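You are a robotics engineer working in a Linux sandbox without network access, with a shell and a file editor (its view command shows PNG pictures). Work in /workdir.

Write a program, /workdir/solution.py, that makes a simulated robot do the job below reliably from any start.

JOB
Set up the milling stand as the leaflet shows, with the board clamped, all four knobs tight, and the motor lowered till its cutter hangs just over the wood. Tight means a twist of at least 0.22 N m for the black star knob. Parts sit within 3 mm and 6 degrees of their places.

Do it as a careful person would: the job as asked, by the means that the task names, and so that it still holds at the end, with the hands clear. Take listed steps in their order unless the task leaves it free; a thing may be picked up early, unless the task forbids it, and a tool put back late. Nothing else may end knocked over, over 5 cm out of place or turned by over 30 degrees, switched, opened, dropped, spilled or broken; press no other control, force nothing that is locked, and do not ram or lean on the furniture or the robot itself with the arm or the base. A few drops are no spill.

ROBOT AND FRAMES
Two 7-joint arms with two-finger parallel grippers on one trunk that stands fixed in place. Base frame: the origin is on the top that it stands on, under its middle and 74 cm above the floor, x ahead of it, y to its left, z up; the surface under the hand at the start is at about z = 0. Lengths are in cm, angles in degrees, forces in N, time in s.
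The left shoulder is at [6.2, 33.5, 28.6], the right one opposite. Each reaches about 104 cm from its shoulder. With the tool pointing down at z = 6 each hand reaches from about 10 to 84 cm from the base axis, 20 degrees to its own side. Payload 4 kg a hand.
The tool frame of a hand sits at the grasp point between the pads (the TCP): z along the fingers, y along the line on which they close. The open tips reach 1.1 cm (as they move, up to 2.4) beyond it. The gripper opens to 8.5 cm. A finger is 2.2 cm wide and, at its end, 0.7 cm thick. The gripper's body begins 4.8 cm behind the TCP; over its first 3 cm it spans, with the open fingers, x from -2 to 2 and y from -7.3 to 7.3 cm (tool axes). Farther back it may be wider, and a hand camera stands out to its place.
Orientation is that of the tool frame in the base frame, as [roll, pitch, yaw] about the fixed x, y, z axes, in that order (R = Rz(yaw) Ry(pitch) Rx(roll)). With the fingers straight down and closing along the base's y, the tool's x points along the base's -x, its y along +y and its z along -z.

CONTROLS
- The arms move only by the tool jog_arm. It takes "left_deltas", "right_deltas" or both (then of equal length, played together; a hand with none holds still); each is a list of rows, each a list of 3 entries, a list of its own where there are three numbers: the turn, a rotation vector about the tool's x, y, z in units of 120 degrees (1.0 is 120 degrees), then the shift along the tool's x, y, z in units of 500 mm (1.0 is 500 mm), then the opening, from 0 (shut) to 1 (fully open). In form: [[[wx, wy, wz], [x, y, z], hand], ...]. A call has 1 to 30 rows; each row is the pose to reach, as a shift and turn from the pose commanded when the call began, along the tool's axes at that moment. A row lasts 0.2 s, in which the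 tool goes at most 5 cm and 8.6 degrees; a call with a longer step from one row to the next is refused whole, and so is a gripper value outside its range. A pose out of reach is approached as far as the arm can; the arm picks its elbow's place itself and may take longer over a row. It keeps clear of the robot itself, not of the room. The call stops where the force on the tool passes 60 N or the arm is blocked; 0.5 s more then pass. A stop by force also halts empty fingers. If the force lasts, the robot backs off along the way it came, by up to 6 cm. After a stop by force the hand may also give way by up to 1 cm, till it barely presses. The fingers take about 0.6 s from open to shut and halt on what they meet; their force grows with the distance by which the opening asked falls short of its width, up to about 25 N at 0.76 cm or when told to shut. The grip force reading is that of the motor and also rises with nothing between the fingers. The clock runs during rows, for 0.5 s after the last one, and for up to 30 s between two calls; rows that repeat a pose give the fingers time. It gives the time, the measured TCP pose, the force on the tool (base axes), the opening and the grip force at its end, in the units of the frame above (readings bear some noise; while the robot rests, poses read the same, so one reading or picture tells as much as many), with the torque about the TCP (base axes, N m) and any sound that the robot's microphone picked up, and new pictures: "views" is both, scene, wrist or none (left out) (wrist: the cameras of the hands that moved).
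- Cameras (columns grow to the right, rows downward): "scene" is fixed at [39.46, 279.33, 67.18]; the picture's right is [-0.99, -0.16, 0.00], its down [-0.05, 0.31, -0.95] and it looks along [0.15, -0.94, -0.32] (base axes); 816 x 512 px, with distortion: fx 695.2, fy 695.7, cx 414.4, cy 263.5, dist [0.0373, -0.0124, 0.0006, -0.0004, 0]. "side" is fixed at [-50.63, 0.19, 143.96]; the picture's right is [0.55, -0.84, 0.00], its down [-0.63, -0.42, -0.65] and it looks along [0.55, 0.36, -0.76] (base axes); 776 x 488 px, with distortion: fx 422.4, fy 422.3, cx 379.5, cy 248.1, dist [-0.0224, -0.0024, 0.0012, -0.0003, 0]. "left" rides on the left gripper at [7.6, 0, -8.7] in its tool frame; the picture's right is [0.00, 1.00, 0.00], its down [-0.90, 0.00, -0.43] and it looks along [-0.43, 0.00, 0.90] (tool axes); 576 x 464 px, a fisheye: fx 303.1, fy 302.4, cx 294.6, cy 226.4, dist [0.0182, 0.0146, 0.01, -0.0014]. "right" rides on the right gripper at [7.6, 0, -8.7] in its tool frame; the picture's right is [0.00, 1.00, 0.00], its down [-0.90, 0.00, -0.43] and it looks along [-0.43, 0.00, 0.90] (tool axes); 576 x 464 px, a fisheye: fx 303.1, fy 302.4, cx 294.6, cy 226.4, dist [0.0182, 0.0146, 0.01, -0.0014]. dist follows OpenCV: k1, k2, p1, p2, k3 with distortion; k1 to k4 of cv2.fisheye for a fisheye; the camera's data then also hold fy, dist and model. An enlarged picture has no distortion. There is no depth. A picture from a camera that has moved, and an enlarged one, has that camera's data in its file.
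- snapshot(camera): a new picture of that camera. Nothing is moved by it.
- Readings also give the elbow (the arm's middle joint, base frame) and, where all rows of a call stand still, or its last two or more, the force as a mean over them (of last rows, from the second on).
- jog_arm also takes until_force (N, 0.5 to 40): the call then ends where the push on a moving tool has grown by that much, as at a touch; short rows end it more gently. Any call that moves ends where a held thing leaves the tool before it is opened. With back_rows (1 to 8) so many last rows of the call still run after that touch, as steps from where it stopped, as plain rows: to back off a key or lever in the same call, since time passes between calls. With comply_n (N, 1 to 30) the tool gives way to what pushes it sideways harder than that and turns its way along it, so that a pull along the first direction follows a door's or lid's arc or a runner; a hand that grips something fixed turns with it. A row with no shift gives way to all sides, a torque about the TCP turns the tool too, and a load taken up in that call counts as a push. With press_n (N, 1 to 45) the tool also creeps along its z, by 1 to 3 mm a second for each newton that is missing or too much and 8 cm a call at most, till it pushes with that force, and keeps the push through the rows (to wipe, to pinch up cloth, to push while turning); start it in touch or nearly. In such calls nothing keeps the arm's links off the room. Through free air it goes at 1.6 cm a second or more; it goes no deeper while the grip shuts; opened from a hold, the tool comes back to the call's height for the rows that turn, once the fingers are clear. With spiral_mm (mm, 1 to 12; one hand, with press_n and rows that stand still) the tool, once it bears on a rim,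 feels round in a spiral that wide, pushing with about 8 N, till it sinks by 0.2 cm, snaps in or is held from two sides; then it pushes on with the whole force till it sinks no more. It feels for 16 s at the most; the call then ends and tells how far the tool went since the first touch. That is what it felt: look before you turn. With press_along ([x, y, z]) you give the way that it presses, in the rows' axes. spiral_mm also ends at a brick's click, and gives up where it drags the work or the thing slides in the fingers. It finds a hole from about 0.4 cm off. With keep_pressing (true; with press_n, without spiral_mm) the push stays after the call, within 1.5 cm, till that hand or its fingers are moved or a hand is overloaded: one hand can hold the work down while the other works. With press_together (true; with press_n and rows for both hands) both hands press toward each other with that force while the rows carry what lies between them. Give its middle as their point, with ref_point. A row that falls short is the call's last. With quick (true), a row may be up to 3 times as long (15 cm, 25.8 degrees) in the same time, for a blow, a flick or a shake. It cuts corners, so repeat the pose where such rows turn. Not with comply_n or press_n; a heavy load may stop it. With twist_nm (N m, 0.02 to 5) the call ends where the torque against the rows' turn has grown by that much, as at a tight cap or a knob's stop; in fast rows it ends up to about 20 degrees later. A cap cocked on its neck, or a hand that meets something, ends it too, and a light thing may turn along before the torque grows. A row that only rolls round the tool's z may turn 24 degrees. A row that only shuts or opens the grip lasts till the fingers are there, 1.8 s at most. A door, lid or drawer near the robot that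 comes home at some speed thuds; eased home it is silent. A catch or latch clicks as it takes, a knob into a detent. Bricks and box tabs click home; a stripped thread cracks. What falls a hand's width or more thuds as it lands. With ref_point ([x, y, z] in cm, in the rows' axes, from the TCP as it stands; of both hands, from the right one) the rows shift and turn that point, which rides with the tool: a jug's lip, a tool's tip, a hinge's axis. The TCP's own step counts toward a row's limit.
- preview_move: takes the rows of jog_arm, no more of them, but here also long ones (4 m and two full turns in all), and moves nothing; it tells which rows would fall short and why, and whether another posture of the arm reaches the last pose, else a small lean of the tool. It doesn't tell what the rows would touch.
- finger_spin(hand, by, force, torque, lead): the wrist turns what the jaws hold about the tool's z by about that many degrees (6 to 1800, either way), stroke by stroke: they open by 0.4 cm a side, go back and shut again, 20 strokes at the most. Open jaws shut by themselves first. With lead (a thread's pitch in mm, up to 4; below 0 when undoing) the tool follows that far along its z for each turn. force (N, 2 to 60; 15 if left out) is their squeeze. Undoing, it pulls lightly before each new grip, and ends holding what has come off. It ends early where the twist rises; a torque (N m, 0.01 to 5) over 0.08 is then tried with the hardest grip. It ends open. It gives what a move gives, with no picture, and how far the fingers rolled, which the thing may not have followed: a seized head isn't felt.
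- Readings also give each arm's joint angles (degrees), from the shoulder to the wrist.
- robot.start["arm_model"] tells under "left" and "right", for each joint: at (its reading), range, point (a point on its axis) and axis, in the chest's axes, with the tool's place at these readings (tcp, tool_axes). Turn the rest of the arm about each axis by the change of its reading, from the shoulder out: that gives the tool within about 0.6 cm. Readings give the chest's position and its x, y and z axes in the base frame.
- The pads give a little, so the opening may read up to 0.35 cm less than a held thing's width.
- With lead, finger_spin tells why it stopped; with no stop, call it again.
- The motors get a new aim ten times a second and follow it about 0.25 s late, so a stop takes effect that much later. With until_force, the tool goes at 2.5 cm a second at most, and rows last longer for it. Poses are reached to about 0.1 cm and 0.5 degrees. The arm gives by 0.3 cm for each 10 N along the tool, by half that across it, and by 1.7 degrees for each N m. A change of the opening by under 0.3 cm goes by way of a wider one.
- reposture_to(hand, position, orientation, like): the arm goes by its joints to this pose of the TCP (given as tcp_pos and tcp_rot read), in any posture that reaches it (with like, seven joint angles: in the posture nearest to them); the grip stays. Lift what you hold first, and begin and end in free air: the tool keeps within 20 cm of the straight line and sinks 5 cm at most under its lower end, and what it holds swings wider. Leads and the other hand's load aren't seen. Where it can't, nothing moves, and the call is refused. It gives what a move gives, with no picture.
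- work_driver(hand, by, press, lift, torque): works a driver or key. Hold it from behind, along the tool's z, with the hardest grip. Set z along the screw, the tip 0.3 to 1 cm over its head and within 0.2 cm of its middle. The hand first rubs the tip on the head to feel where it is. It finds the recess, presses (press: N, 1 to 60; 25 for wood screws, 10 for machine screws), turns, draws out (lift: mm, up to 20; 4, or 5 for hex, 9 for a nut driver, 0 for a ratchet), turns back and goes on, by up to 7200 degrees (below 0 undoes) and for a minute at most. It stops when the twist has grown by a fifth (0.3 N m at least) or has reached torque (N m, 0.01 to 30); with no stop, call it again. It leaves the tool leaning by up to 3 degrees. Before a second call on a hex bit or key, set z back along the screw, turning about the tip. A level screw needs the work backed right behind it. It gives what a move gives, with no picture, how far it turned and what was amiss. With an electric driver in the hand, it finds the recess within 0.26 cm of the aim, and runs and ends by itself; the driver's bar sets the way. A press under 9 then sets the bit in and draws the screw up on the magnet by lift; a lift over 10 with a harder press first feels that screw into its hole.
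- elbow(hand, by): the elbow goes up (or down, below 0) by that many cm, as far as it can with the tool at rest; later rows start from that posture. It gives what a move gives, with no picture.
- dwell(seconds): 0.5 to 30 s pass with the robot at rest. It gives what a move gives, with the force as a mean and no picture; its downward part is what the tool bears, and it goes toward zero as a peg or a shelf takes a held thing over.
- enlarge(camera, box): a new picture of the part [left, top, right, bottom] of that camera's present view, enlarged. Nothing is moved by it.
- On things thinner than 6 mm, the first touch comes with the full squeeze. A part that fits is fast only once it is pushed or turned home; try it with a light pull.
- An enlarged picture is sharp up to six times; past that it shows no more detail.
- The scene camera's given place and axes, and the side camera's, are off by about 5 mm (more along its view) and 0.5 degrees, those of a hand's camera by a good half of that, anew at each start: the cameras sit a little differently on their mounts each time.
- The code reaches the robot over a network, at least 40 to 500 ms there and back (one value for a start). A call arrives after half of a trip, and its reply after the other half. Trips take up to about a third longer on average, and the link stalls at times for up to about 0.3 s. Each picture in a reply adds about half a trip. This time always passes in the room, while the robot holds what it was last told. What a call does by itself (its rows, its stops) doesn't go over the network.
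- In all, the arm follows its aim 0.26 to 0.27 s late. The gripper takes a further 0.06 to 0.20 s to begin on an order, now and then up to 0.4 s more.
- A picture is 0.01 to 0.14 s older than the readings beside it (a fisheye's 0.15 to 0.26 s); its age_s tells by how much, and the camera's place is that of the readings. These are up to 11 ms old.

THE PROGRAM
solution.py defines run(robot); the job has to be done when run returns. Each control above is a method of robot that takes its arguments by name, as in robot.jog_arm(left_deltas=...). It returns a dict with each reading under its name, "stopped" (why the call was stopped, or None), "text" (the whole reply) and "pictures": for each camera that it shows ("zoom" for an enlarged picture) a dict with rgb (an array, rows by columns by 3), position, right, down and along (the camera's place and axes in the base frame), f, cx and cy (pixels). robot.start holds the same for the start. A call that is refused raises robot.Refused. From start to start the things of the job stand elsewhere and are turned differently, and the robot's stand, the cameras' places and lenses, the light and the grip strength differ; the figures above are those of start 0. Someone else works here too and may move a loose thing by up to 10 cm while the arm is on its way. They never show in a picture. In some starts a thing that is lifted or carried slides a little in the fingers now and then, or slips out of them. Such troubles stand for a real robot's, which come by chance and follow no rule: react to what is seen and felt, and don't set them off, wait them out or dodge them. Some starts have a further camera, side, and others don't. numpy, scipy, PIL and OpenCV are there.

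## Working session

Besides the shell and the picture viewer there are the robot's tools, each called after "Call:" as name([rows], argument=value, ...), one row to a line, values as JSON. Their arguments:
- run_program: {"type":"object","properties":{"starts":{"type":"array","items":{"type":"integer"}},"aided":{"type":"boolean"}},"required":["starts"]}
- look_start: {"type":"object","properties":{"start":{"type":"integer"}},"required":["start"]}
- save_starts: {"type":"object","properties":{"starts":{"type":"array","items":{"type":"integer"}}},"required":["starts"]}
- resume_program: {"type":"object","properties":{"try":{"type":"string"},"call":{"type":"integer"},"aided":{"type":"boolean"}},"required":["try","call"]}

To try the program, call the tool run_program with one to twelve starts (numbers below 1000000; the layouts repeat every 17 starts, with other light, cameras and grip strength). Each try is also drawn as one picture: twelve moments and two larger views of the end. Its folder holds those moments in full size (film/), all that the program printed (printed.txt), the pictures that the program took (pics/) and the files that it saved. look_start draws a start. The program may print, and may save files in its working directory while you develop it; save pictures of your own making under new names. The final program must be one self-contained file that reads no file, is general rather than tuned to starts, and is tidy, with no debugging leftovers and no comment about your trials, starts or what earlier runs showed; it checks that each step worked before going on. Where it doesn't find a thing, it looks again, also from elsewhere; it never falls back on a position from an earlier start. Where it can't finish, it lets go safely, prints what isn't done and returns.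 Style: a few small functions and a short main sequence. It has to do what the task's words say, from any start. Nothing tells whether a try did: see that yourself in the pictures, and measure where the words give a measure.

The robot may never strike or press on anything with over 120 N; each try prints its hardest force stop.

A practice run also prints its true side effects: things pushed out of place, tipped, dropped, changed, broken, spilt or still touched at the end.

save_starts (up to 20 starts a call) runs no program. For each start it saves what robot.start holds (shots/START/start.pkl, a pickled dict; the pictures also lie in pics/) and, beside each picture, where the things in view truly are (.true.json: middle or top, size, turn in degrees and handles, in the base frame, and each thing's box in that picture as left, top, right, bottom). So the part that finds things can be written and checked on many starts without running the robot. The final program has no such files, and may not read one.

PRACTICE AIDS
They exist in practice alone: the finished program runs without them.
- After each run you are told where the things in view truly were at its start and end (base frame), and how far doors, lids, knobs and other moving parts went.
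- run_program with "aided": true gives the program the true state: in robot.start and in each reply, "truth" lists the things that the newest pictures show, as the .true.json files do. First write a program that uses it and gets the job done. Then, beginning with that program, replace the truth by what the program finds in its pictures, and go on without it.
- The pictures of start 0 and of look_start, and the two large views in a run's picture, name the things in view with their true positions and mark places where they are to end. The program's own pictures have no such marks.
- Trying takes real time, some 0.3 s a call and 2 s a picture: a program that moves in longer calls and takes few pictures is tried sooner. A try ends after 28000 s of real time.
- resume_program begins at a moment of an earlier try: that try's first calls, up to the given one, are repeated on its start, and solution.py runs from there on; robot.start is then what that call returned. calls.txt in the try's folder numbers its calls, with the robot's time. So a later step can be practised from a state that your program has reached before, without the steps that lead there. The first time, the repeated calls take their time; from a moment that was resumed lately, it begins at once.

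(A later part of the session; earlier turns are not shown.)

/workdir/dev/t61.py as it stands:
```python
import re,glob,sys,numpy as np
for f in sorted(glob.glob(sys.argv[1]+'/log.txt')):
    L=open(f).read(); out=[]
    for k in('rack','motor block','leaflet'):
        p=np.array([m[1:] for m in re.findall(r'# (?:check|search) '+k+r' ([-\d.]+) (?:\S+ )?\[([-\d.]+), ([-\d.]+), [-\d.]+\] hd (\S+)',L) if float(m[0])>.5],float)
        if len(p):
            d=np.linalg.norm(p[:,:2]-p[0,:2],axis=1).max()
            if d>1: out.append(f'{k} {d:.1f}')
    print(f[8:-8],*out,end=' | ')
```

```bash
cd /workdir/dev && cat src/7_task.py src/9_main.py hook.py x_drop.py x_knob.py; cat t41.py; cat off.py
```

```text
# ---------------------------------------------------------------- the steps

ATTEMPTS = 20


def allow_for_slide(bench, hand):
    """Looks whether the held part has sunk or swung between the pads. Tells whether it is about where it should be."""
    view, kind, known = hand.look(), hand.part.kind, bench.visible()
    images, relief = {view: view.evidence(kind, known)}, Relief(known)
    pads, down = pose((fingertip(hand.width) - 1) * Z), -hand.at[2, :3] * (1, 0, 1)

    def held(sink, swing, aside=0, roll=0, yaw=0):
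        return pads @ pose(sink * down + aside * Y, (roll, swing, yaw)) @ inv(pads) @ hand.hold

    def fitted(start):
        x = start + fit(kind, images, relief, lambda x, _: hand.at @ held(*start + x), (1, 3, .1, 2, 3), (1, .7, .5, .3, .2))
        match = judge(kind, hand.at @ held(*x), images, relief)
        return match.score + 2 * match.crisp - start[0] / 8, x[0], x[1]

    _, sink, swing = max(map(fitted, np.outer((0, 1.2, 2.4), (1, 0, 0, 0, 0))))
    hand.hold = held(sink * (sink > .35), swing * (abs(swing) > 4.5 and kind is not KNOB))
    return kind.size < 20 or confirm(kind, hand.at @ hand.hold, images, relief).crisp > .62


def pick(bench, move):
    """Looks at a thing from close by, grips it and draws it up. A knob that is already on its thread stays there."""
    thing, hand, grip = move.thing, move.hand, move.grip
    planned, bench.last_spot = thing.pose, thing.middle()
    bench.tried.append((hand, planned @ move.like @ grip.tool))
    bench.bring(hand, raised(planned @ move.like @ grip.tool, HOVER))
    review(bench, [other for other in bench.loose() if norm(other.middle() - bench.last_spot) < 12], [hand.look()], thing)
    if bench.missing() or norm((thing.pose - planned)[:3, 3]) > .6:
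        raise Mishap('something is not where it was')
    tool = thing.pose @ move.like @ grip.tool
    hand.move(raised(tool, HOVER), grip.width + SLACK, rest=1)
    if hand.move(raised(tool, 4), until_force=8) or hand.move(tool, until_force=6):
        raise Mishap('the fingers met something')
    error = (inv(hand.at) @ tool)[:3, 3]
    if norm(error) > .4:
        raise Mishap('the hand fell short')
    hand.move(opening=0, rest=3)
    if abs(hand.opening - grip.width + .15) > .6:
        raise Mishap(f'the fingers missed the {thing.kind.name}')
    hand.part, hand.width, hand.hold = thing, hand.opening, pose(error * (1, 0, 1)) @ inv(grip.tool)
    hand.origin, thing.pose = thing.pose @ move.like, None
    if hand.move(raised(tool, np.clip(thing.kind.lead, 1.5, 2.5)), until_force=22):
        hand.part, thing.pose = None, hand.origin
        hand.move(tool)
        if thing.kind is not KNOB or norm((thing.pose - move.target)[:2, 3]) > .6:
            raise Mishap(f'the {thing.kind.name} is stuck')


def carry(bench, hand, target, height):
    """Brings the held part over a place. Returns the tool's pose that sets it there."""
    planned = target @ inv(hand.hold)
    bench.tried.append((hand, planned))
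    bench.bring(hand, raised(planned, height))
    if not allow_for_slide(bench, hand) and target is not hand.origin:
        raise Mishap(f'the {hand.part.kind.name} is not held as planned')
    tool = target @ inv(hand.hold)
    if not np.allclose(tool, planned):
        hand.move(raised(tool, height), until_force=10)
    return tool


def drag(bench, thing):
    """Rolls or slides a thing out of a tight spot, under the fingertips."""
    hand, tool, shift = plan_drag(bench, thing)
    bench.tried.append((hand, tool))
    hand.move(opening=0, rest=3)
    bench.bring(hand, raised(tool, HOVER))
    thing.pose, bench.last_spot = None, thing.middle()
    if hand.move(raised(tool, -.8), until_force=4):
        hand.move(raised(hand.aim, -.2))
        hand.move(pose(shift) @ hand.aim, until_force=20)
    hand.move(raised(hand.aim, HOVER))
    hand.let_go()


def set_down(bench, hand, target):
    """Lowers the held part until it bears, and lets go. What does not stand level may then roll."""
    hand.move(raised(carry(bench, hand, target, min(hand.part.kind.lead, 6) + 1.5), -.5), until_force=5)
    hand.part.pose, bench.last_spot = None if 1 < lean(target) < 179 else target, target[:3, 3]
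    hand.let_go()


def insert(bench, hand, seat):
    """Brings the held part over its seat and pushes it home, feeling for the way in."""
    kind = hand.part.kind
    tool = carry(bench, hand, seat, kind.lead + kind.slide + 1)
    hand.move(raised(tool, -.5), until_force=5 if kind is KNOB else 8)
    for radius, allowed in (4, .12 if kind is KNOB else .25), (7, .45):
        if hand.at[2, 3] - tool[2, 3] > allowed:
            feel = dict(comply_n=3) if kind in (PALE, DARK) else dict(spiral_mm=radius)
            hand.move(rest=5, press_n=15, press_along=(-hand.at[2, :3]).tolist(), **feel)
    if hand.at[2, 3] - tool[2, 3] > (1 if kind is KNOB else .55):
        raise Mishap(f'the {kind.name} does not go in')
    hand.part.pose, hand.part, bench.last_spot = seat, None, seat[:3, 3]


def tighten(hand, seat, least):
    """Spins the knob between the fingers down its thread. Tells whether it came tight after a least turn."""
    for _ in range(6):
        reply = hand.robot.finger_spin(hand=hand.name, by=1800, lead=1.25, torque=.35, force=20)
        hand.read(reply)
        hand.aim, hand.asked, least = hand.at, hand.opening, least - reply['fingers rolled']
        if hand.opening < 2 or 'rose to the torque' in reply['text']:
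            return hand.opening > 2 and least <= 0
        hand.move(pose(seat[:3, 3] + 2.9 * Z, np.degrees(np.arctan2(hand.at[1, 0], hand.at[0, 0])) * Z) @ DOWN)
    return False


def centre_board(bench, hand, board, held):
    """Measures a board against the plate, from across it so that its ends show alike, and shifts it along."""
    lookouts = product(bench.plate.pose, pose(18 * Z), turned(Z, np.array([0, 180])), pose(-4 * X), DOWN)
    for _ in range(4):
        bench.bring(hand, lookouts[hand.strain(lookouts).argmin()])
        views = [hand.look()]
        board.pose = check(bench, board, views).pose
        error = (check(bench, bench.plate, views).pose - board.pose)[1, 3]
        if abs(error) < .13:
            return
        bench.bring(hand, raised(held, HOVER))
        hand.move(opening=hand.width + SLACK, rest=2)
        if abs(error) > .8 or hand.move(raised(held, .1), until_force=6):
            break
        hand.move(opening=0, rest=3)
        goal = pose((0, error, .2)) @ hand.at
        for _ in range(3):
            hand.move(pose((goal - hand.at)[:3, 3]) @ hand.aim)
        hand.move(raised(hand.aim, -.5), until_force=4)
        hand.let_go()
    raise Mishap(f'the {board.kind.name} is not centred')


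def seat_part(bench, move):
    """Puts the held part in, and makes sure that it sits there."""
    thing, hand, kind = move.thing, move.hand, move.thing.kind
    seat, fresh = hand.plate @ inv(bench.plate.pose) @ move.target, hand.part is not None
    if fresh:
        insert(bench, hand, seat)
    if kind is KNOB:
        thing.pose = raised(seat, -.4)
        thing.fixed = tighten(hand, seat, 1200 * fresh)
    held = hand.aim
    hand.let_go()
    if not thing.fixed:
        review(bench, [thing], [hand.look()], thing)
        if kind is KNOB or thing.pose is None or norm((thing.pose - seat)[:2, 3]) > .45:
            raise Mishap(f'the {kind.name} does not sit right')
        if kind in (PALE, DARK):
            centre_board(bench, hand, thing, held)
        thing.fixed = True


def free_hands(bench):
    """Puts back what is held, and opens the fingers."""
    for hand in bench.hands:
        if hand.part:
            set_down(bench, hand, hand.origin)
        elif hand.asked < OPEN:
            bench.last_spot = hand.at[:3, 3]
            hand.let_go()


def install(bench, kind, seat):
    """Does one step of the leaflet, and goes on from whatever happens on the way."""
    things = [thing for thing in bench.things if thing.kind is kind and not thing.fixed]
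    bench.seat, bench.tried = seat, []
    for _ in range(ATTEMPTS):
        try:
            free_hands(bench)
            if bench.missing():
                find_again(bench)
            move = plan(bench, things, seat)
            if move is None:
                drag(bench, things[0])
                continue
            things = [move.thing] if move.thing in things else things
            pick(bench, move)
            if move.to_seat:
                return seat_part(bench, move)
            set_down(bench, move.hand, move.target)
        except bench.troubles as trouble:
            print(f'{kind.name}: {trouble}')
    raise Mishap(f'the {kind.name} cannot be put in')


def withdraw(bench):
    """Leaves both hands empty and clear of the stand."""
    for _ in range(3):
        try:
            free_hands(bench)
            for hand in bench.hands:
                hand.park(Relief(bench.known()))
            return
        except bench.troubles as trouble:
            print(f'Withdrawing: {trouble}')


def run(robot):
    bench, steps = Bench(robot), list(STEPS)
    try:
        survey(bench)
        while steps:
            kind, seat = steps[0]
            install(bench, kind, bench.plate.pose @ seat)
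            steps.pop(0)
    except bench.troubles as trouble:
        print(f'Stopped: {trouble}. Not done:', ', '.join(kind.name for kind, _ in steps))
    withdraw(bench)


# ================= development hook
import pickle, time, traceback
LOG = open('log.txt', 'w')
def log(*a): print(*a, file=LOG, flush=True)
STATE = dict(bench=None, n=0, truth=None, time=0)
def hd(T): return round(float(np.degrees(np.arctan2(T[1, 0], T[0, 0]))), 1)
def show(T): return 'None' if T is None else f'{T[:3, 3].round(2).tolist()} hd {hd(T)} lean {lean(T):.1f}'
class Spy:
    def __init__(s, r): s.r, s.start, s.Refused = r, r.start, r.Refused
    def __getattr__(s, name):
        def call(**kw):
            STATE['n'] += 1
            try: o = getattr(s.r, name)(**kw)
            except s.r.Refused as e:
                log(STATE['n'], name, 'REFUSED', e, {k: np.round(v, 1).tolist() for k, v in kw.items() if k in ('position', 'like', 'orientation')}); raise
            if 'truth' in o: STATE['truth'] = o['truth']
            n = kw.get('hand') or ('left' if 'left_deltas' in kw else 'right')
            if 'time' in o and name != 'enlarge':
                STATE['time'] = o['time']
                extra = [l for l in o['text'].split('\n') if not l.startswith(('left', 'right', 'chest', 'time'))]
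                opts = {k: v for k, v in kw.items() if k not in ('hand', 'views', 'position', 'orientation', 'like', 'left_deltas', 'right_deltas')}
                log(STATE['n'], f"{o['time']:.0f}s", n[0], name[:3], opts or '', o[n + '_tcp_pos'], o[n + '_tcp_rot'], 'F', o[n + '_force'], 'M', o[n + '_moment'], 'w', o[n + '_opening'], [int(a) for a in o[n + '_joint angles']], *[e[:230] for e in extra])
            return o
        return call
_view = View.__init__
def _init(self, hand, picture):
    _view(self, hand, picture)
    b = STATE['bench']; self.number = STATE['n']
    d = dict(picture, rgb=cv2.imencode('.png', picture['rgb'])[1], at=hand.at, opening=hand.opening, tint=hand.tint, mount=hand.mount, offset=np.eye(4) if hand.plate is None else hand.plate @ inv(b.plate.pose), hand=hand.name, truth=STATE['truth'],
             hold=hand.hold if hand.part else None, held=hand.part.kind.name if hand.part else None, things=[(t.kind.name, t.pose, t.fixed) for t in b.things])
    pickle.dump(d, open(f'v{self.number:03d}.pkl', 'wb')); log(self.number, 'view', hand.name, 'f', picture['f'])
View.__init__ = _init
_bench = Bench.__init__
def _binit(self, robot): STATE['bench'] = self; _bench(self, robot)
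Bench.__init__ = _binit
_mis = Mishap.__init__
Mishap.__init__ = lambda self, *a: (log('!! MISHAP', *a), _mis(self, *a))[1]
def _wrap(name, fmt):
    if name not in globals(): return
    f = globals()[name]
    def g(*a, **k):
        t = time.time(); r = f(*a, **k); log('#', name, fmt(r, *a), f'({time.time() - t:.1f}s)'); return r
    globals()[name] = g
def near_truth(kind, T):
    if T is None or not STATE['truth']: return ''
    m = apply(T, kind.middle[None])[0]
    c = [t for t in STATE['truth'] if t['name'].endswith(kind.name)]
    if not c: return ''
    t = min(c, key=lambda t: norm(t['centre'] - m))
    return f"err {(m - t['centre']).round(2).tolist()} true yaw {t['yaw']} tilt {t['tilt']}" if norm(t['centre'] - m) < 3 else ''
_wrap('search', lambda r, kind, *a: f'{kind.name} {r.score:.2f} {show(r.pose)} {near_truth(kind, r.pose)}')
_wrap('check', lambda r, b, t, *a: f'{t.kind.name} {r.score:.2f} {r.shown} {show(r.pose)} moved {(r.pose - t.pose)[:2, 3].round(2)} {near_truth(t.kind, r.pose)}')
_wrap('calibrate', lambda r, b, h: f'{h.name} {show(h.plate)} mount {h.mount[:3, 3].round(2)} {Rotation.from_matrix(h.mount[:3, :3]).as_rotvec(degrees=True).round(2)}')
def plan_txt(m):
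    if m is None: return 'NONE'
    tool = m.thing.pose @ m.like @ m.grip.tool
    return f"{m.thing.kind.name} {m.hand.name} cost {m.cost:.1f} tilt {180 - lean(tool):.0f} at {tool[:3, 3].round(1)} grip {m.grip.tool[:3, 3].round(1)} w {m.grip.width} to {'seat' if m.to_seat else show(m.target)}"
_wrap('plan', lambda r, *a: plan_txt(r))
_slide = allow_for_slide
def allow_for_slide(b, h):
    before = h.hold; r = _slide(b, h); k = h.part.kind; d = h.hold @ inv(before); m = apply(before, k.middle[None])
    log(f"# in_hand {k.name} seen-hold {(h.at[:3, :3] @ (apply(d, m) - m)[0]).round(2)} rot(tool) {Rotation.from_matrix(d[:3, :3]).as_rotvec(degrees=True).round(1)} | hold {near_truth(k, h.at @ h.hold)} hd {hd(h.at @ h.hold)}"); return r
_wrap('plan_drag', lambda r, b, t: f'{t.kind.name} {r[0].name} {show(r[1])} by {r[2].round(1)}')
_wrap('find_again', lambda r, *a: '')
_install = install
def install(b, kind, seat):
    log(f"==== {kind.name} -> {show(seat)}"); _install(b, kind, seat)
_run = run
def run(robot):
    t = time.time()
    try: _run(Spy(robot))
    except Exception: log(traceback.format_exc()); print(traceback.format_exc()[-400:])
    print('wall', round(time.time() - t), 'cpu', round(time.process_time()))

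# ================= drop test (development only)
ATTEMPTS = 12
RNG = np.random.default_rng(int(time.time() * 1000) % 100000)
DROP = dict(due=False)
_swing = Hand.swing
def swing(self, joints):
    if not (self.part and DROP['due']): return _swing(self, joints)
    DROP['due'] = False; q = self.joints(self.aim); f = RNG.uniform(0, .95)
    _swing(self, q + f * (joints - q)); way = (self.tool_at(joints) - self.aim)[:3, 3]
    name, width = self.part.kind.name, self.width; self.part = None
    self.move(pose(way * min(1, 9 / norm(way))) @ self.aim, min(width + .6, OPEN), rest=2)
    raise Mishap(f'the {name} was DROPPED on purpose')
Hand.swing = swing
def tighten(hand):
    reply = hand.robot.finger_spin(hand=hand.name, by=400, lead=1.25, torque=.35, force=20)
    hand.read(reply); hand.aim, hand.asked = hand.at, hand.opening
    return .15 * (hand.opening > 2)
_install2 = install
def install(b, kind, seat):
    DROP['due'] = RNG.random() < {PEG: .6, KNOB: .7, PALE: .6, DARK: .6, BRIDGE: .7, MOTOR: .8}.get(kind, .9)
    before = [t for t in b.things if t.fixed]
    try: _install2(b, kind, seat)
    except b.troubles as e:
        log('!! MISHAP gave up: STEP FAILED HERE')
        try: free_hands(b)
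        except b.troubles: pass
        for t in b.missing(): b.things.remove(t)
        left = [t for t in b.loose() if t.kind is kind]
        todo = sum(k is kind for k, _ in STEPS) - sum(t.kind is kind and t.fixed for t in b.things) - 1
        if len(left) > todo: min(left, key=lambda t: norm(t.middle() - b.last_spot)).fixed = True
import builtins
def print(*a, **k):
    if not k and not str(a[0]).startswith(('wall', 'Stop', 'Trace')) and 'rror' not in str(a[0]): return
    builtins.print(*a, **k)

# ================= knob fault test (development only)
KN = dict(n=0, bad=int(time.time() * 1000) % 6)
_tighten = tighten
def tighten(hand, seat, least):
    KN['n'] += 1
    if KN['n'] - 1 != KN['bad']: return _tighten(hand, seat, least)
    reply = hand.robot.finger_spin(hand=hand.name, by=[30, 400, 1800][int(time.time() * 1000) % 3], lead=1.25, torque=.35, force=20)
    hand.read(reply); hand.aim, hand.asked = hand.at, hand.opening; log('!! MISHAP fault injected here')
    return False
from mc import *
from ev import seat_of
import t16,re
R=pickle.load(open('evall.pkl','rb'))
def case(i):
    o,ns,out=R[i]; m=out[-1]; kind=KINDS[o['kind']]
    th=Thing(kind,m.pose); b=t16.bench_at(o['views'][:5][-1],[th]); return o,m,b,th,seat_of(o,b.things)
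def one(i):
    if R[i][2][-1].score<.4: return None
    o,m,b,th,seat=case(i); T=th.pose; t0=time.process_time()
    ok,txt=finish(b,[th],seat,th.kind)
    return ok,'drag' in txt,f"{o['id'][4:]} {th.kind.name[-5:]} {apply(inv(b.plate.pose),Thing(th.kind,T).middle()[None])[0].round(1).tolist()} ln{lean(T):.0f}{txt} {time.process_time()-t0:.0f}s"
if __name__=='__main__':
    sel=[i for i,r in enumerate(R) if re.search(sys.argv[1],r[0]['id']+' '+r[0]['kind'])]; n=0
    for r in Pool(2).imap(one,sel):
        if r: n+=1
        if r and (not r[0] or r[1] or len(sel)<30): print(r[2],flush=True)
    print(n)
import sys,glob,types,time,pickle,json
sys.path.insert(0,'/workdir/dev')
import geo
from PIL import Image
src=''.join(open(f).read() for f in sorted(glob.glob('/workdir/dev/src/*.py')))
open('/workdir/dev/sol.py','w').write(src)
from sol import *
import sol
def tcp(o,n): return pose(o[n+'_tcp_pos'],Rotation.from_euler('xyz',o[n+'_tcp_rot'],degrees=True).as_rotvec(degrees=True))
def undist(c,f=300):
    v,u=np.mgrid[:576,:576]; P=c['position']+((u-288)/f)[...,None]*c['right']+((v-288)/f)[...,None]*c['down']+c['along']
    m=(geo.proj(c,P)-.5).astype(np.float32); d=dict(c,f=f,cx=288.5,cy=288.5); d['rgb']=cv2.remap(c['rgb'],m,None,cv2.INTER_CUBIC); return d
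def tint(rgb):
    c=chroma(cv2.GaussianBlur(rgb,(0,0),2)); return np.median(c[(c.sum(-1)<-.17)&(c[...,0]<-.04)],0)-COLOURS['table']
def fake(pic,at,opening,t=None,mount=np.eye(4)):
    h=types.SimpleNamespace(at=at,opening=opening,tint=tint(pic['rgb']) if t is None else t,mount=mount); return View(h,pic)
PAL=dict(table=(0,90,0),grey=(200,200,200),paper=(255,255,170),pale=(220,170,80),dark=(120,60,30),orange=(255,120,0),red=(255,0,0),blue=(0,0,255),black=(0,0,0))
def classes(v):
    im=np.zeros(v.rgb.shape,np.uint8)
    for k,m in v.colours.items(): im[m]=PAL[k]
    return im
def overlay(v,things,im=None,jaw=True):
    im=v.rgb.astype(np.uint8) if im is None else im
    if jaw:
        c,_=cv2.findContours(v.cover(v.jaws,.12).astype(np.uint8),cv2.RETR_LIST,cv2.CHAIN_APPROX_NONE); cv2.drawContours(im,c,-1,(0,255,255),1)
    for t in things:
        if t.pose is None: continue
        T=inv(v.camera())@t.pose
        if apply(T,np.vstack(t.kind.solids))[:,2].min()<1: continue
        for u in v.project(apply(T,outline(v,t.kind,T)[0])): cv2.circle(im,tuple(int(a*16) for a in u),10,(255,0,255),-1,cv2.LINE_AA,4)
    return im
def save(ims,cols=3,out='/workdir/pics/a.jpg',size=None):
    ims=[np.ascontiguousarray(i[::-1,::-1]) for i in ims]
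    if size: ims=[cv2.resize(i,(size,size),interpolation=cv2.INTER_AREA) for i in ims]
    ims=ims+[ims[0]*0]*(-len(ims)%cols)
    Image.fromarray(np.vstack([np.hstack(ims[i:i+cols]) for i in range(0,len(ims),cols)])).save(out,quality=90)
def start_view(s,n):
    st=pickle.load(open(f'/workdir/shots/{s}/start.pkl','rb'))
    return fake(undist(geo.load(f'/workdir/shots/{s}/pics/000_{n}.png')),tcp(st,n),8.5)
def head(T): return np.degrees(np.arctan2(T[1,0],T[0,0]))
def load(f,hands=None):
    d=pickle.load(open(f,'rb')); d['rgb']=cv2.imdecode(d['rgb'],1)
    h=types.SimpleNamespace(at=d['at'],opening=d['opening'],tint=d['tint'],mount=d['mount'],name=d['hand'],offset=d['offset'],part=None,hold=d['hold'])
    v=View(h,d); v.d=d; v.file=f; return v
def load_run(dirn):
    vs=[load(f) for f in sorted(glob.glob(dirn+'/v*.pkl'))]
    last={v.hand.name:v for v in vs}
    for v in vs: v.hand.mount=last[v.hand.name].d['mount']
    return vs
def truths(vs):
    out=[]
    for v in vs:
        for t in v.d['truth'] or []:
            if not any(o['name']==t['name'] and norm(np.subtract(o['centre'],t['centre']))<1 for o in out): out.append(t)
    return out
def terr(thing,tr):
    c=[t for t in tr if t['name'].endswith(thing.kind.name)]
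    if not c or thing.pose is None: return None
    m=thing.middle(); t=min(c,key=lambda t:norm(t['centre']-m))
    if norm(t['centre']-m)>3: return None
    e=thing.kind.every if thing.kind.every>15 else 1e-9
    return (m-t['centre']).round(2), round((head(thing.pose)-t['yaw']+e/2)%e-e/2,1)
def bench_of(s,vs):
    import t2
    b=Bench(t2.Mock(s%17)); b.plate.pose=[p for n,p,f in vs[-1].d['things'] if n=='base plate'][0]
    b.table.pose=b.plate.pose; b.things.append(Thing(FITTINGS,b.plate.pose,True))
    if b.unseen in b.things: b.things.remove(b.unseen)
    return b
KINDS={k.name:k for k in vars(sol).values() if isinstance(k,Kind)}
def debug_panels(kind,T,views,known,size=240,n=3):
    th=Thing(kind,T); ims=best_views({v:v.evidence(kind,known) for v in views},th.middle(),n); rel=Relief(known); out=[]
    for v,im in ims.items():
        u=v.pixels(th.middle()[None])[0]; r=max(kind.size*.8*v.focal/norm(v.camera()[:3,3]-th.middle()),25); k=size/2/r
        M=np.array([[k,0,size/2-k*u[0]],[0,k,size/2-k*u[1]]])
        a=cv2.warpAffine(v.rgb,M,(size,size)).clip(0,255).astype(np.uint8); e=cv2.warpAffine(np.nan_to_num(im[...,3],nan=-2),M,(size,size),flags=0,borderValue=-2)
        e=np.array([(0,0,90),(0,0,0),(110,110,110),(255,255,255)],np.uint8)[(e+2).astype(int)]
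        f,votes=edges(v,im,kind,T,.5,rel); Tc=inv(v.camera())@T
        for p in v.project(apply(Tc,outline(v,kind,Tc)[0])):
            for q in(a,e): cv2.circle(q,tuple((M@np.r_[p,1]).round().astype(int).tolist()),1,(255,0,255),-1)
        for p in f[:,5:7]: cv2.circle(a,tuple((M@np.r_[p,1]).round().astype(int).tolist()),1,(0,255,0),-1)
        cv2.putText(a,f'{votes[:,0].sum():.0f}/{votes[:,1].sum():.0f}',(3,15),0,.5,(255,255,0)); out+=[a,e]
    return np.hstack(out+[out[0]*0]*(2*n-len(out)))
def things_of(rows): return [Thing(KINDS[n],p,f) for n,p,f in rows if p is not None and n in KINDS]
def tpose(kind,t): return pose(t['centre'],t['yaw']*Z)@pose(-kind.middle)
```

```bash
cd /workdir/dev && ls ../runs | tail -14; sed -n '/^9[0-9] /,/^11[0-9] /p' ../runs/018_start3005/log.txt | cut -c1-330 | head -50; echo; grep -n -B4 'arm was stopped' ../runs/018_start2008/log.txt | cut -c1-330; ls ../runs/018_start3005 | head -20; cat mc.py; cat t16.py
```

```text
017_start2010
017_start2011
018_start2000
018_start2005
018_start2006
018_start2008
018_start2010
018_start3000
018_start3001
018_start3002
018_start3003
018_start3004
018_start3005
018_start3006
90 244s l jog  [29.63, 25.8, 16.66] [-179.9, 14.7, -7.1] F [-0.6, -0.4, -0.4] M [0.0, 0.0, 0.01] w 8.5 [-1, 16, -19, 120, 3, 58, -12]
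91 248s l rep  [27.17, 23.75, 21.99] [179.8, -0.1, 40.2] F [0.4, 0.1, 0.6] M [0.0, 0.0, 0.03] w 8.5 [22, -4, 0, 128, 0, 55, -63]
92 view left f 237.7
93 256s l rep  [29.01, 28.68, 21.96] [-180.0, -0.2, -80.0] F [0.2, -0.6, 0.6] M [-0.01, 0.01, -0.02] w 8.5 [14, -3, 4, 127, 0, 55, 69]
94 view left f 237.7
# check leaflet 0.00 0.0 [51.11, 19.99, 0.0] hd -0.0 lean 0.0 moved [0. 0.]  (0.1s)
# check packing board 1.20 3.475 [32.76, 57.37, -0.0] hd 84.7 lean 0.0 moved [-0.11  0.05] err [-0.04, 0.07, -0.0] true yaw -96.0 tilt 0 (0.1s)
# check hardwood board 1.01 3.975 [14.44, 52.44, -0.0] hd -110.0 lean 0.0 moved [-0.04  0.04] err [-0.06, -0.06, 0.0] true yaw -110.0 tilt 0 (0.1s)
# check rack 1.00 1.25 [45.88, 49.92, -0.0] hd -81.0 lean 0.0 moved [-0.25  0.01]  (0.1s)
# check motor block 1.00 0.775 [51.11, -7.24, -0.0] hd 94.8 lean 0.0 moved [0.13 0.03]  (0.1s)
# check motor bridge 1.12 1.45 [41.16, -16.88, -0.0] hd 94.6 lean 0.0 moved [ 0.34 -1.48] err [0.36, -1.48, -0.0] true yaw -86.0 tilt 0 (0.1s)
# check milling motor -1.76 0.0 [50.89, -7.26, 6.8] hd 75.5 lean 0.0 moved [0. 0.] err [-0.01, 0.04, -0.05] true yaw -85.0 tilt 0 (0.2s)
# check strap clamp -1.76 0.0 [43.56, 64.96, -0.0] hd -29.8 lean 0.0 moved [0. 0.] err [0.03, 0.06, 0.0] true yaw -30.0 tilt 0 (0.1s)
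# check depth sleeve 1.24 0.875 [12.01, -9.37, 0.0] hd 101.8 lean 0.0 moved [ 0.21 -0.14] err [0.21, -0.17, 0.0] true yaw -58.0 tilt 0 (0.1s)
# check strap clamp -1.76 0.0 [53.49, 61.91, 0.0] hd -15.5 lean 0.0 moved [0. 0.] err [0.15, 0.05, 0.0] true yaw -17.0 tilt 0 (0.1s)
# check depth sleeve -1.76 0.0 [27.3, -24.95, 0.0] hd -8.2 lean 0.0 moved [0. 0.] err [-0.1, 0.05, 0.0] true yaw -125.0 tilt 0 (0.1s)
# check star knob 1.11 1.7412935323383087 [33.48, -2.95, 0.0] hd -85.9 lean 0.0 moved [0.23 0.12]  (0.2s)
# check star knob -1.76 0.0 [20.75, -4.24, 0.0] hd 177.0 lean 0.0 moved [0. 0.] err [-0.05, 0.06, 0.03] true yaw 57.0 tilt 0 (0.4s)
# check star knob 1.09 0.9639303482587066 [31.83, -9.26, 0.0] hd 109.4 lean 0.0 moved [ 0.15 -0.  ]  (0.3s)
# check star knob 1.18 1.3681592039800996 [13.74, 2.09, 0.0] hd 158.8 lean 0.0 moved [ 0.24 -0.07] err [0.24, -0.01, 0.03] true yaw 99.0 tilt 0 (0.3s)
# check heel post -1.76 0.0 [43.11, 54.09, 2.4] hd -128.5 lean 0.0 moved [0. 0.] err [0.01, -0.11, -0.0] true yaw -82.0 tilt 0 (0.5s)
# check heel post -1.76 0.0 [47.67, 54.83, 2.4] hd 112.7 lean 0.0 moved [0. 0.] err [0.07, 0.03, -0.0] true yaw -82.0 tilt 0 (1.0s)
# search stop peg 0.93 [30.59, 31.0, 2.9] hd -53.0 lean 90.0 err [0.08, 0.01, -0.0] true yaw 126.0 tilt 90 (5.7s)
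95 265s l rep  [26.99, 28.02, 11.97] [179.8, 0.0, -139.9] F [-0.3, -0.2, -1.1] M [0.0, 0.01, -0.02] w 8.5 [13, 8, 0, 142, 0, 29, 126]
96 view left f 677.1
97 273s l rep  [34.11, 30.63, 11.97] [179.9, -0.2, 0.0] F [-0.5, -0.5, -0.7] M [0.03, 0.01, 0.03] w 8.5 [5, 15, 1, 131, 0, 33, -3]
98 view left f 677.1
99 279s l rep  [29.38, 34.59, 11.99] [179.8, -0.2, 100.0] F [0.3, -0.1, 0.4] M [0.0, 0.01, 0.01] w 8.5 [0, 10, 4, 139, -1, 30, -94]
100 view left f 677.1
# search stop peg 0.98 [30.63, 31.02, 2.9] hd -53.5 lean 90.0 err [0.11, 0.03, -0.0] true yaw 126.0 tilt 90 (4.4s)
# find_again  (59.4s)
# plan stop peg right cost 20.3 tilt 0 at [29.7 30.3  4.6] grip [1.7 0.  1.2] w 1.8 to [54.74, -31.95, 0.9] hd -135.0 lean 90.0 (14.2s)
101 299s l rep  [14.09, 63.2, 36.95] [179.9, -0.2, 75.4] F [0.2, -0.6, 0.5] M [-0.01, -0.03, 0.01] w 8.5 [-54, 0, 21, 95, 0, 84, 0]
102 305s r rep  [37.09, 16.03, 12.78] [166.0, 8.1, 21.1] F [-7.2, 12.2, -0.9] M [-1.18, -0.73, 0.33] w 8.57 [61, 58, 3, 47, 3, 89, -38] stops so far: 1 stopped (right hand): the arm was blocked (hand on something outside); the commanded pose is now the measured one
!! MISHAP the arm was stopped
# plan stop peg right cost 21.3 tilt 15 at [29.2 30.   4.9] grip [-2.   0.   1.7] w 1.8 to [32.74, -32.02, 0.9] hd -15.0 lean 90.0 (12.9s)
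103 316s r jog  [40.57, 9.21, 14.96] [156.4, 8.6, 17.1] F [-5.9, 12.1, -10.9] M [0.37, 0.15, -0.01] w 8.57 [60, 56, 6, 49, 7, 95, -37] stops so far: 1
!! MISHAP the arm was stopped
# plan stop peg right cost 23.4 tilt 15 at [28.7 29.6  4.9] grip [-2.   0.   2.4] w 1.8 to [54.74, -31.95, 0.9] hd 45.0 lean 90.0 (13.6s)
104 328s r jog  [41.47, 8.18, 18.47] [156.0, 8.2, 16.0] F [0.1, -0.7, -0.5] M [0.0, 0.03, -0.01] w 8.51 [59, 54, 7, 47, 8, 99, -36] stops so far: 1
!! MISHAP the arm was stopped
# plan stop peg right cost 26.3 tilt 0 at [29.7 30.3  4.6] grip [1.7 0.  1.2] w 1.8 to [54.74, -31.95, 0.9] hd -135.0 lean 90.0 (13.4s)
105 339s r rep  [29.69, 30.26, 12.57] [180.0, -0.1, 36.6] F [0.4, 0.2, 0.4] M [0.0, 0.03, 0.0] w 8.51 [69, 60, 0, 40, 0, 79, -32] stops so far: 1
106 view right f 237.7
# check stop peg 1.14 2.0426829268292686 [30.62, 30.98, 2.9] hd -57.5 lean 90.0 moved [-0.01 -0.04] err [0.08, 0.03, -0.0] true yaw 126.0 tilt 90 (0.1s)
107 342s r jog  [29.61, 30.34, 12.63] [-179.9, -0.1, 32.3] F [0.0, 0.1, 0.3] M [0.03, 0.01, 0.02] w 2.7 [69, 60, 0, 40, 0, 79, -36] stops so far: 1
108 344s r jog {'until_force': 8} [29.51, 30.37, 8.5] [-179.9, -0.1, 32.3] F [-1.0, 0.1, -0.8] M [-0.01, 0.0, 0.0] w 2.7 [69, 62, 0, 43, 0, 74, -37] stops so far: 1
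109 347s r jog {'until_force': 6} [29.55, 30.11, 4.7] [-180.0, -0.1, 32.3] F [-0.2, 0.9, 0.2] M [-0.01, 0.01, 0.03] w 2.7 [69, 64, 0, 46, 0, 69, -36] stops so far: 1
110 348s r jog  [29.64, 30.2, 4.75] [-179.9, -0.1, 32.3] F [-1.1, 0.9, 0.8] M [0.01, 0.02, -0.02] w 1.74 [69, 64, 0, 46, 0, 69, -36] stops so far: 1

678-# check star knob -1.76 0.0 [19.07, -23.82, 0.0] hd 142.0 lean 0.0 moved [0. 0.]  (0.2s)
679-# search star knob 0.76 [13.72, 24.43, 0.81] hd -62.3 lean 58.0 err [-0.0, 0.04, 0.05] true yaw 164.0 tilt 54 (2.1s)
680-466 1722s l rep  [14.06, 63.26, 36.93] [-179.9, -0.2, 75.1] F [-0.1, 0.8, 0.0] M [-0.01, 0.0, 0.03] w 8.5 [-56, 0, 18, 95, 0, 84, 0]
681-467 1730s r rep  [28.41, -1.77, 10.5] [157.2, -3.8, -34.7] F [-2.9, -6.8, 6.1] M [0.47, -0.15, 0.0] w 8.5 [57, 40, 1, 92, 2, 69, -92] stops so far: 1 stopped (right hand): the arm was blocked (hand on something outside); the commanded pose is now the measured one
682:!! MISHAP the arm was stopped
--
1138-# search star knob 0.32 [14.07, 24.88, 0.81] hd -50.2 lean 58.0 err [0.17, 0.01, 0.05] true yaw 176.0 tilt 54 (13.9s)
1139-740 3256s l jog  [18.64, 29.93, 34.97] [-179.8, 0.1, -140.0] F [-1.5, -0.3, -0.5] M [0.03, -0.03, 0.03] w 8.52 [15, -26, 1, 117, 0, 89, 125] stops so far: 1
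1140-741 3263s l rep  [14.09, 63.25, 36.87] [-180.0, 0.2, 74.9] F [0.1, 0.2, 0.1] M [-0.03, 0.0, 0.0] w 8.52 [-62, 0, 12, 95, 0, 85, 0] stops so far: 1
1141-742 3270s r rep  [27.44, 8.5, 12.43] [173.5, -14.9, -40.3] F [0.6, -4.2, 2.0] M [0.07, 0.02, -0.11] w 8.5 [71, 40, 3, 86, 10, 65, -116] stops so far: 2 stopped (right hand): the arm was blocked (hand on something outside); the commanded pose is now the measured one
1142:!! MISHAP the arm was stopped
calls.txt
film
film.png
log.txt
pics
printed.txt
solution.py
v001.pkl
v002.pkl
v005.pkl
v007.pkl
v009.pkl
v011.pkl
v013.pkl
v015.pkl
v019.pkl
v021.pkl
v023.pkl
v025.pkl
v027.pkl
from off import *
import t2,collections
from multiprocessing import Pool
from t11 import mkbench
def finish(b,things,seat,kind):
    txt=''
    for _ in range(8):
        m=plan(b,things,seat)
        if m is None:
            try: h,tool,shift=plan_drag(b,things[0])
            except Mishap: return False,txt+' INF'
            things[0].pose=pose(shift*(.5 if 1<lean(things[0].pose)<179 else .9))@things[0].pose; txt+=f' drag{shift[:2].round()}t{180-lean(tool):.0f}'
            T=things[0].pose; things[0].pose=raised(T,-Relief(b.known(things[0])).clearance(apply(T,kind.points()),0)); continue
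        tool=m.thing.pose@m.like@m.grip.tool; t2_=m.target@m.grip.tool
        txt+=f" {m.hand.name[0]}{180-lean(tool):.0f}>{180-lean(t2_):.0f}"+('' if m.thing in things else '('+m.thing.kind.name[-4:]+')')
        m.thing.pose=m.target; things=[m.thing] if m.thing in things else things
        if kind is KNOB and 70<lean(m.target)<80: m.thing.pose=m.target@turned(X,0); R=m.target[:3,2]; m.thing.pose=pose((*m.target[:2,3],0),(np.degrees(np.arctan2(R[1],R[0]))+90)*Z)@KNOB.rests[1]
        if m.to_seat: return True,txt
    return False,txt+' LOOP'
def state(s,i):
    b=mkbench(s)
    for kind,seat in STEPS[:i]:
        t=[t for t in b.loose() if t.kind is kind][0]; t.pose=b.plate.pose@seat; t.fixed=True
        if kind is KNOB: t.pose=raised(t.pose,-.75)
    return b
def sample_drop(n):
    r=np.random.default_rng(n); s=r.integers(1,13); i=r.integers(len(STEPS)); b=state(s,i); kind,seat=STEPS[i]; seat=b.plate.pose@seat
    th=[t for t in b.loose() if t.kind is kind][0]; rel=Relief(b.known(th)); a=th.pose[:2,3]
    P={PEG:[0,.85,.1,.05],POST:[0,1,0],KNOB:[.4,.2,.05,.35],SLEEVE:[.1,.9],STRAP:[.93,.07],PALE:[.95,.05],DARK:[.85,.05,.1],BRIDGE:[1],MOTOR:[0,.9,.1]}[kind]
    k=r.choice(len(P),p=P)
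    for _ in range(3000):
        xy=a+(seat[:2,3]-a)*r.random()+r.normal(0,8,2); z=float(rel.under(xy)); T=pose((*xy,z),r.uniform(0,360)*Z)@kind.rests[k]
        pts=apply(T,kind.points()); u=rel.under(pts); loc=apply(inv(b.plate.pose),np.array([[*xy,0]]))[0]
        if np.ptp(u)<.05 and z<6 and abs(loc[1])<60 and -35<loc[0]<30: break
    else: return None
    th.pose=T; return b,th,seat,s,i,k,loc
def one(n):
    c=sample_drop(n)
    if c is None: return n,None
    b,th,seat,s,i,k,loc=c; t0=time.process_time(); T=th.pose; ok,txt=finish(b,[th],seat,th.kind)
    return n,(th.kind.name,int(k),ok,f"#{n} L{s} step{i} at {T[:3,3].round(1)} rel {loc[:2].round(1)} hd{head(T):.0f}{txt} {time.process_time()-t0:.0f}s")
if __name__=='__main__':
    a=sys.argv[1:]; ns=range(*map(int,a[0].split(':'))) if ':' in a[0] else list(map(int,a)); st=collections.defaultdict(list)
    for n,r in Pool(2).imap(one,ns):
        if r: st[r[:2]].append(r)
    for k in sorted(st):
        print(k,sum(r[2] for r in st[k]),'/',len(st[k]),[r[3].split(' hd')[1].split(' ',1)[1] for r in st[k] if r[2]][:4])
        for r in st[k]:
            if not r[2]: print('     ',r[3])
from off import *
import t2
def bench_at(f,extra=()):
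    d=pickle.load(open(f,'rb')); b=Bench(t2.Mock(0)); b.things=things_of(d['things'])+list(extra); b.table,b.plate=b.things[:2]; return b
def why(b,thing,T):
    kind, relief = thing.kind, Relief(b.known(thing) + [Thing(thing.kind, T)])
    grips, widths, grip_costs = map(np.array, zip(*kind.grips()))
    tools = product(T, kind.likes, grips); W=np.resize(widths,len(tools)); tilt=180-lean(tools)
    live=(tilt<66)&(tools[:,2,3]>1); print('tilt ok',live.sum())
    ok=np.array([np.isfinite(h.strain(tools)+h.strain(raised(tools,HOVER))) for h in b.hands])&live; print('reach',ok.sum(1))
    for width in set(widths):
        tips = (fingertip(width) - fingertip(width + SLACK)) * Z; o=ok&(W==width)
        for nm,points,margin,height in (('fing',dots(jaws(width+SLACK)[:2], .7) + tips,.2,.15),('grip',gripper(width + SLACK) + tips,.2,.15),('hover',gripper(OPEN), .8, 1 - HOVER)):
            idx=np.flatnonzero(o.any(0)); o[:,idx]&=relief.clearance(apply(tools[idx],points),margin)>=height; print(nm,o.sum(1),[sorted(set(tilt[r].round().tolist())) for r in o])
if __name__=='__main__':
    b=bench_at(sorted(glob.glob('../runs/014_start16/v*.pkl'))[-1]); k=[t for t in b.loose() if t.kind is KNOB]; print([t.pose[:3,3].round(1) for t in k]); why(b,k[0],k[0].pose)
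    print([(t.kind.name,t.pose[:2,3].round(1).tolist()) for t in b.known() if norm(t.pose[:2,3]-k[0].pose[:2,3])<20])
    p=Thing(PEG,pose((29.59,-13.82,0),139*Z)@pose(2*Z)@PEG.rests[1]); b=bench_at(sorted(glob.glob('../runs/014_start21/v*.pkl'))[-1],[p]); why(b,p,p.pose)
    why(b,p,b.plate.pose@STEPS[1][1])
    for g in PEG.grips():print(round(180-lean(g.tool)),g.tool[:3,3].round(1),end=';') if g.tool[1,1]>0 else 0
```

```bash
cd /workdir/dev && export OMP_NUM_THREADS=1 OPENBLAS_NUM_THREADS=1; python3 t61.py '../runs/018*' 2>&1 | tail -20; for r in ../runs/018*; do echo $r; grep -h 'MISHAP' $r/log.txt | sort | uniq -c; done
```

```text
018_start2000 | 018_start2005 | 018_start2006 | 018_start2008 motor block 3.2 | 018_start2010 | 018_start3000 | 018_start3001 | 018_start3002 | 018_start3003 | 018_start3004 | 018_start3005 | 018_start3006 | ../runs/018_start2000
      1 !! MISHAP something is not where it was
      1 !! MISHAP the arm was stopped
      1 !! MISHAP the fingers missed the star knob
      1 !! MISHAP the star knob slipped out of the fingers
../runs/018_start2005
../runs/018_start2006
      1 !! MISHAP something is not where it was
      1 !! MISHAP the fingers met something
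../runs/018_start2008
      2 !! MISHAP the arm was stopped
      1 !! MISHAP the hardwood board slipped out of the fingers
      1 !! MISHAP the motor bridge slipped out of the fingers
      1 !! MISHAP the star knob cannot be put in
      1 !! MISHAP the star knob does not sit right
      2 !! MISHAP the star knob is not to be seen
      1 !! MISHAP the star knob slipped out of the fingers
../runs/018_start2010
      1 !! MISHAP the milling motor does not go in
../runs/018_start3000
      1 !! MISHAP something is not where it was
      1 !! MISHAP the fingers met something
      1 !! MISHAP the packing board does not sit right
      1 !! MISHAP the star knob cannot be put in
      1 !! MISHAP the star knob slipped out of the fingers
      1 !! MISHAP the strap clamp slipped out of the fingers
../runs/018_start3001
      1 !! MISHAP something is not where it was
../runs/018_start3002
      1 !! MISHAP the star knob cannot be put in
      1 !! MISHAP the star knob slipped out of the fingers
../runs/018_start3003
      1 !! MISHAP the heel post slipped out of the fingers
      1 !! MISHAP the motor bridge slipped out of the fingers
../runs/018_start3004
../runs/018_start3005
      3 !! MISHAP the arm was stopped
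      1 !! MISHAP the milling motor slipped out of the fingers
      1 !! MISHAP the stop peg slipped out of the fingers
../runs/018_start3006
      1 !! MISHAP the star knob slipped out of the fingers
```

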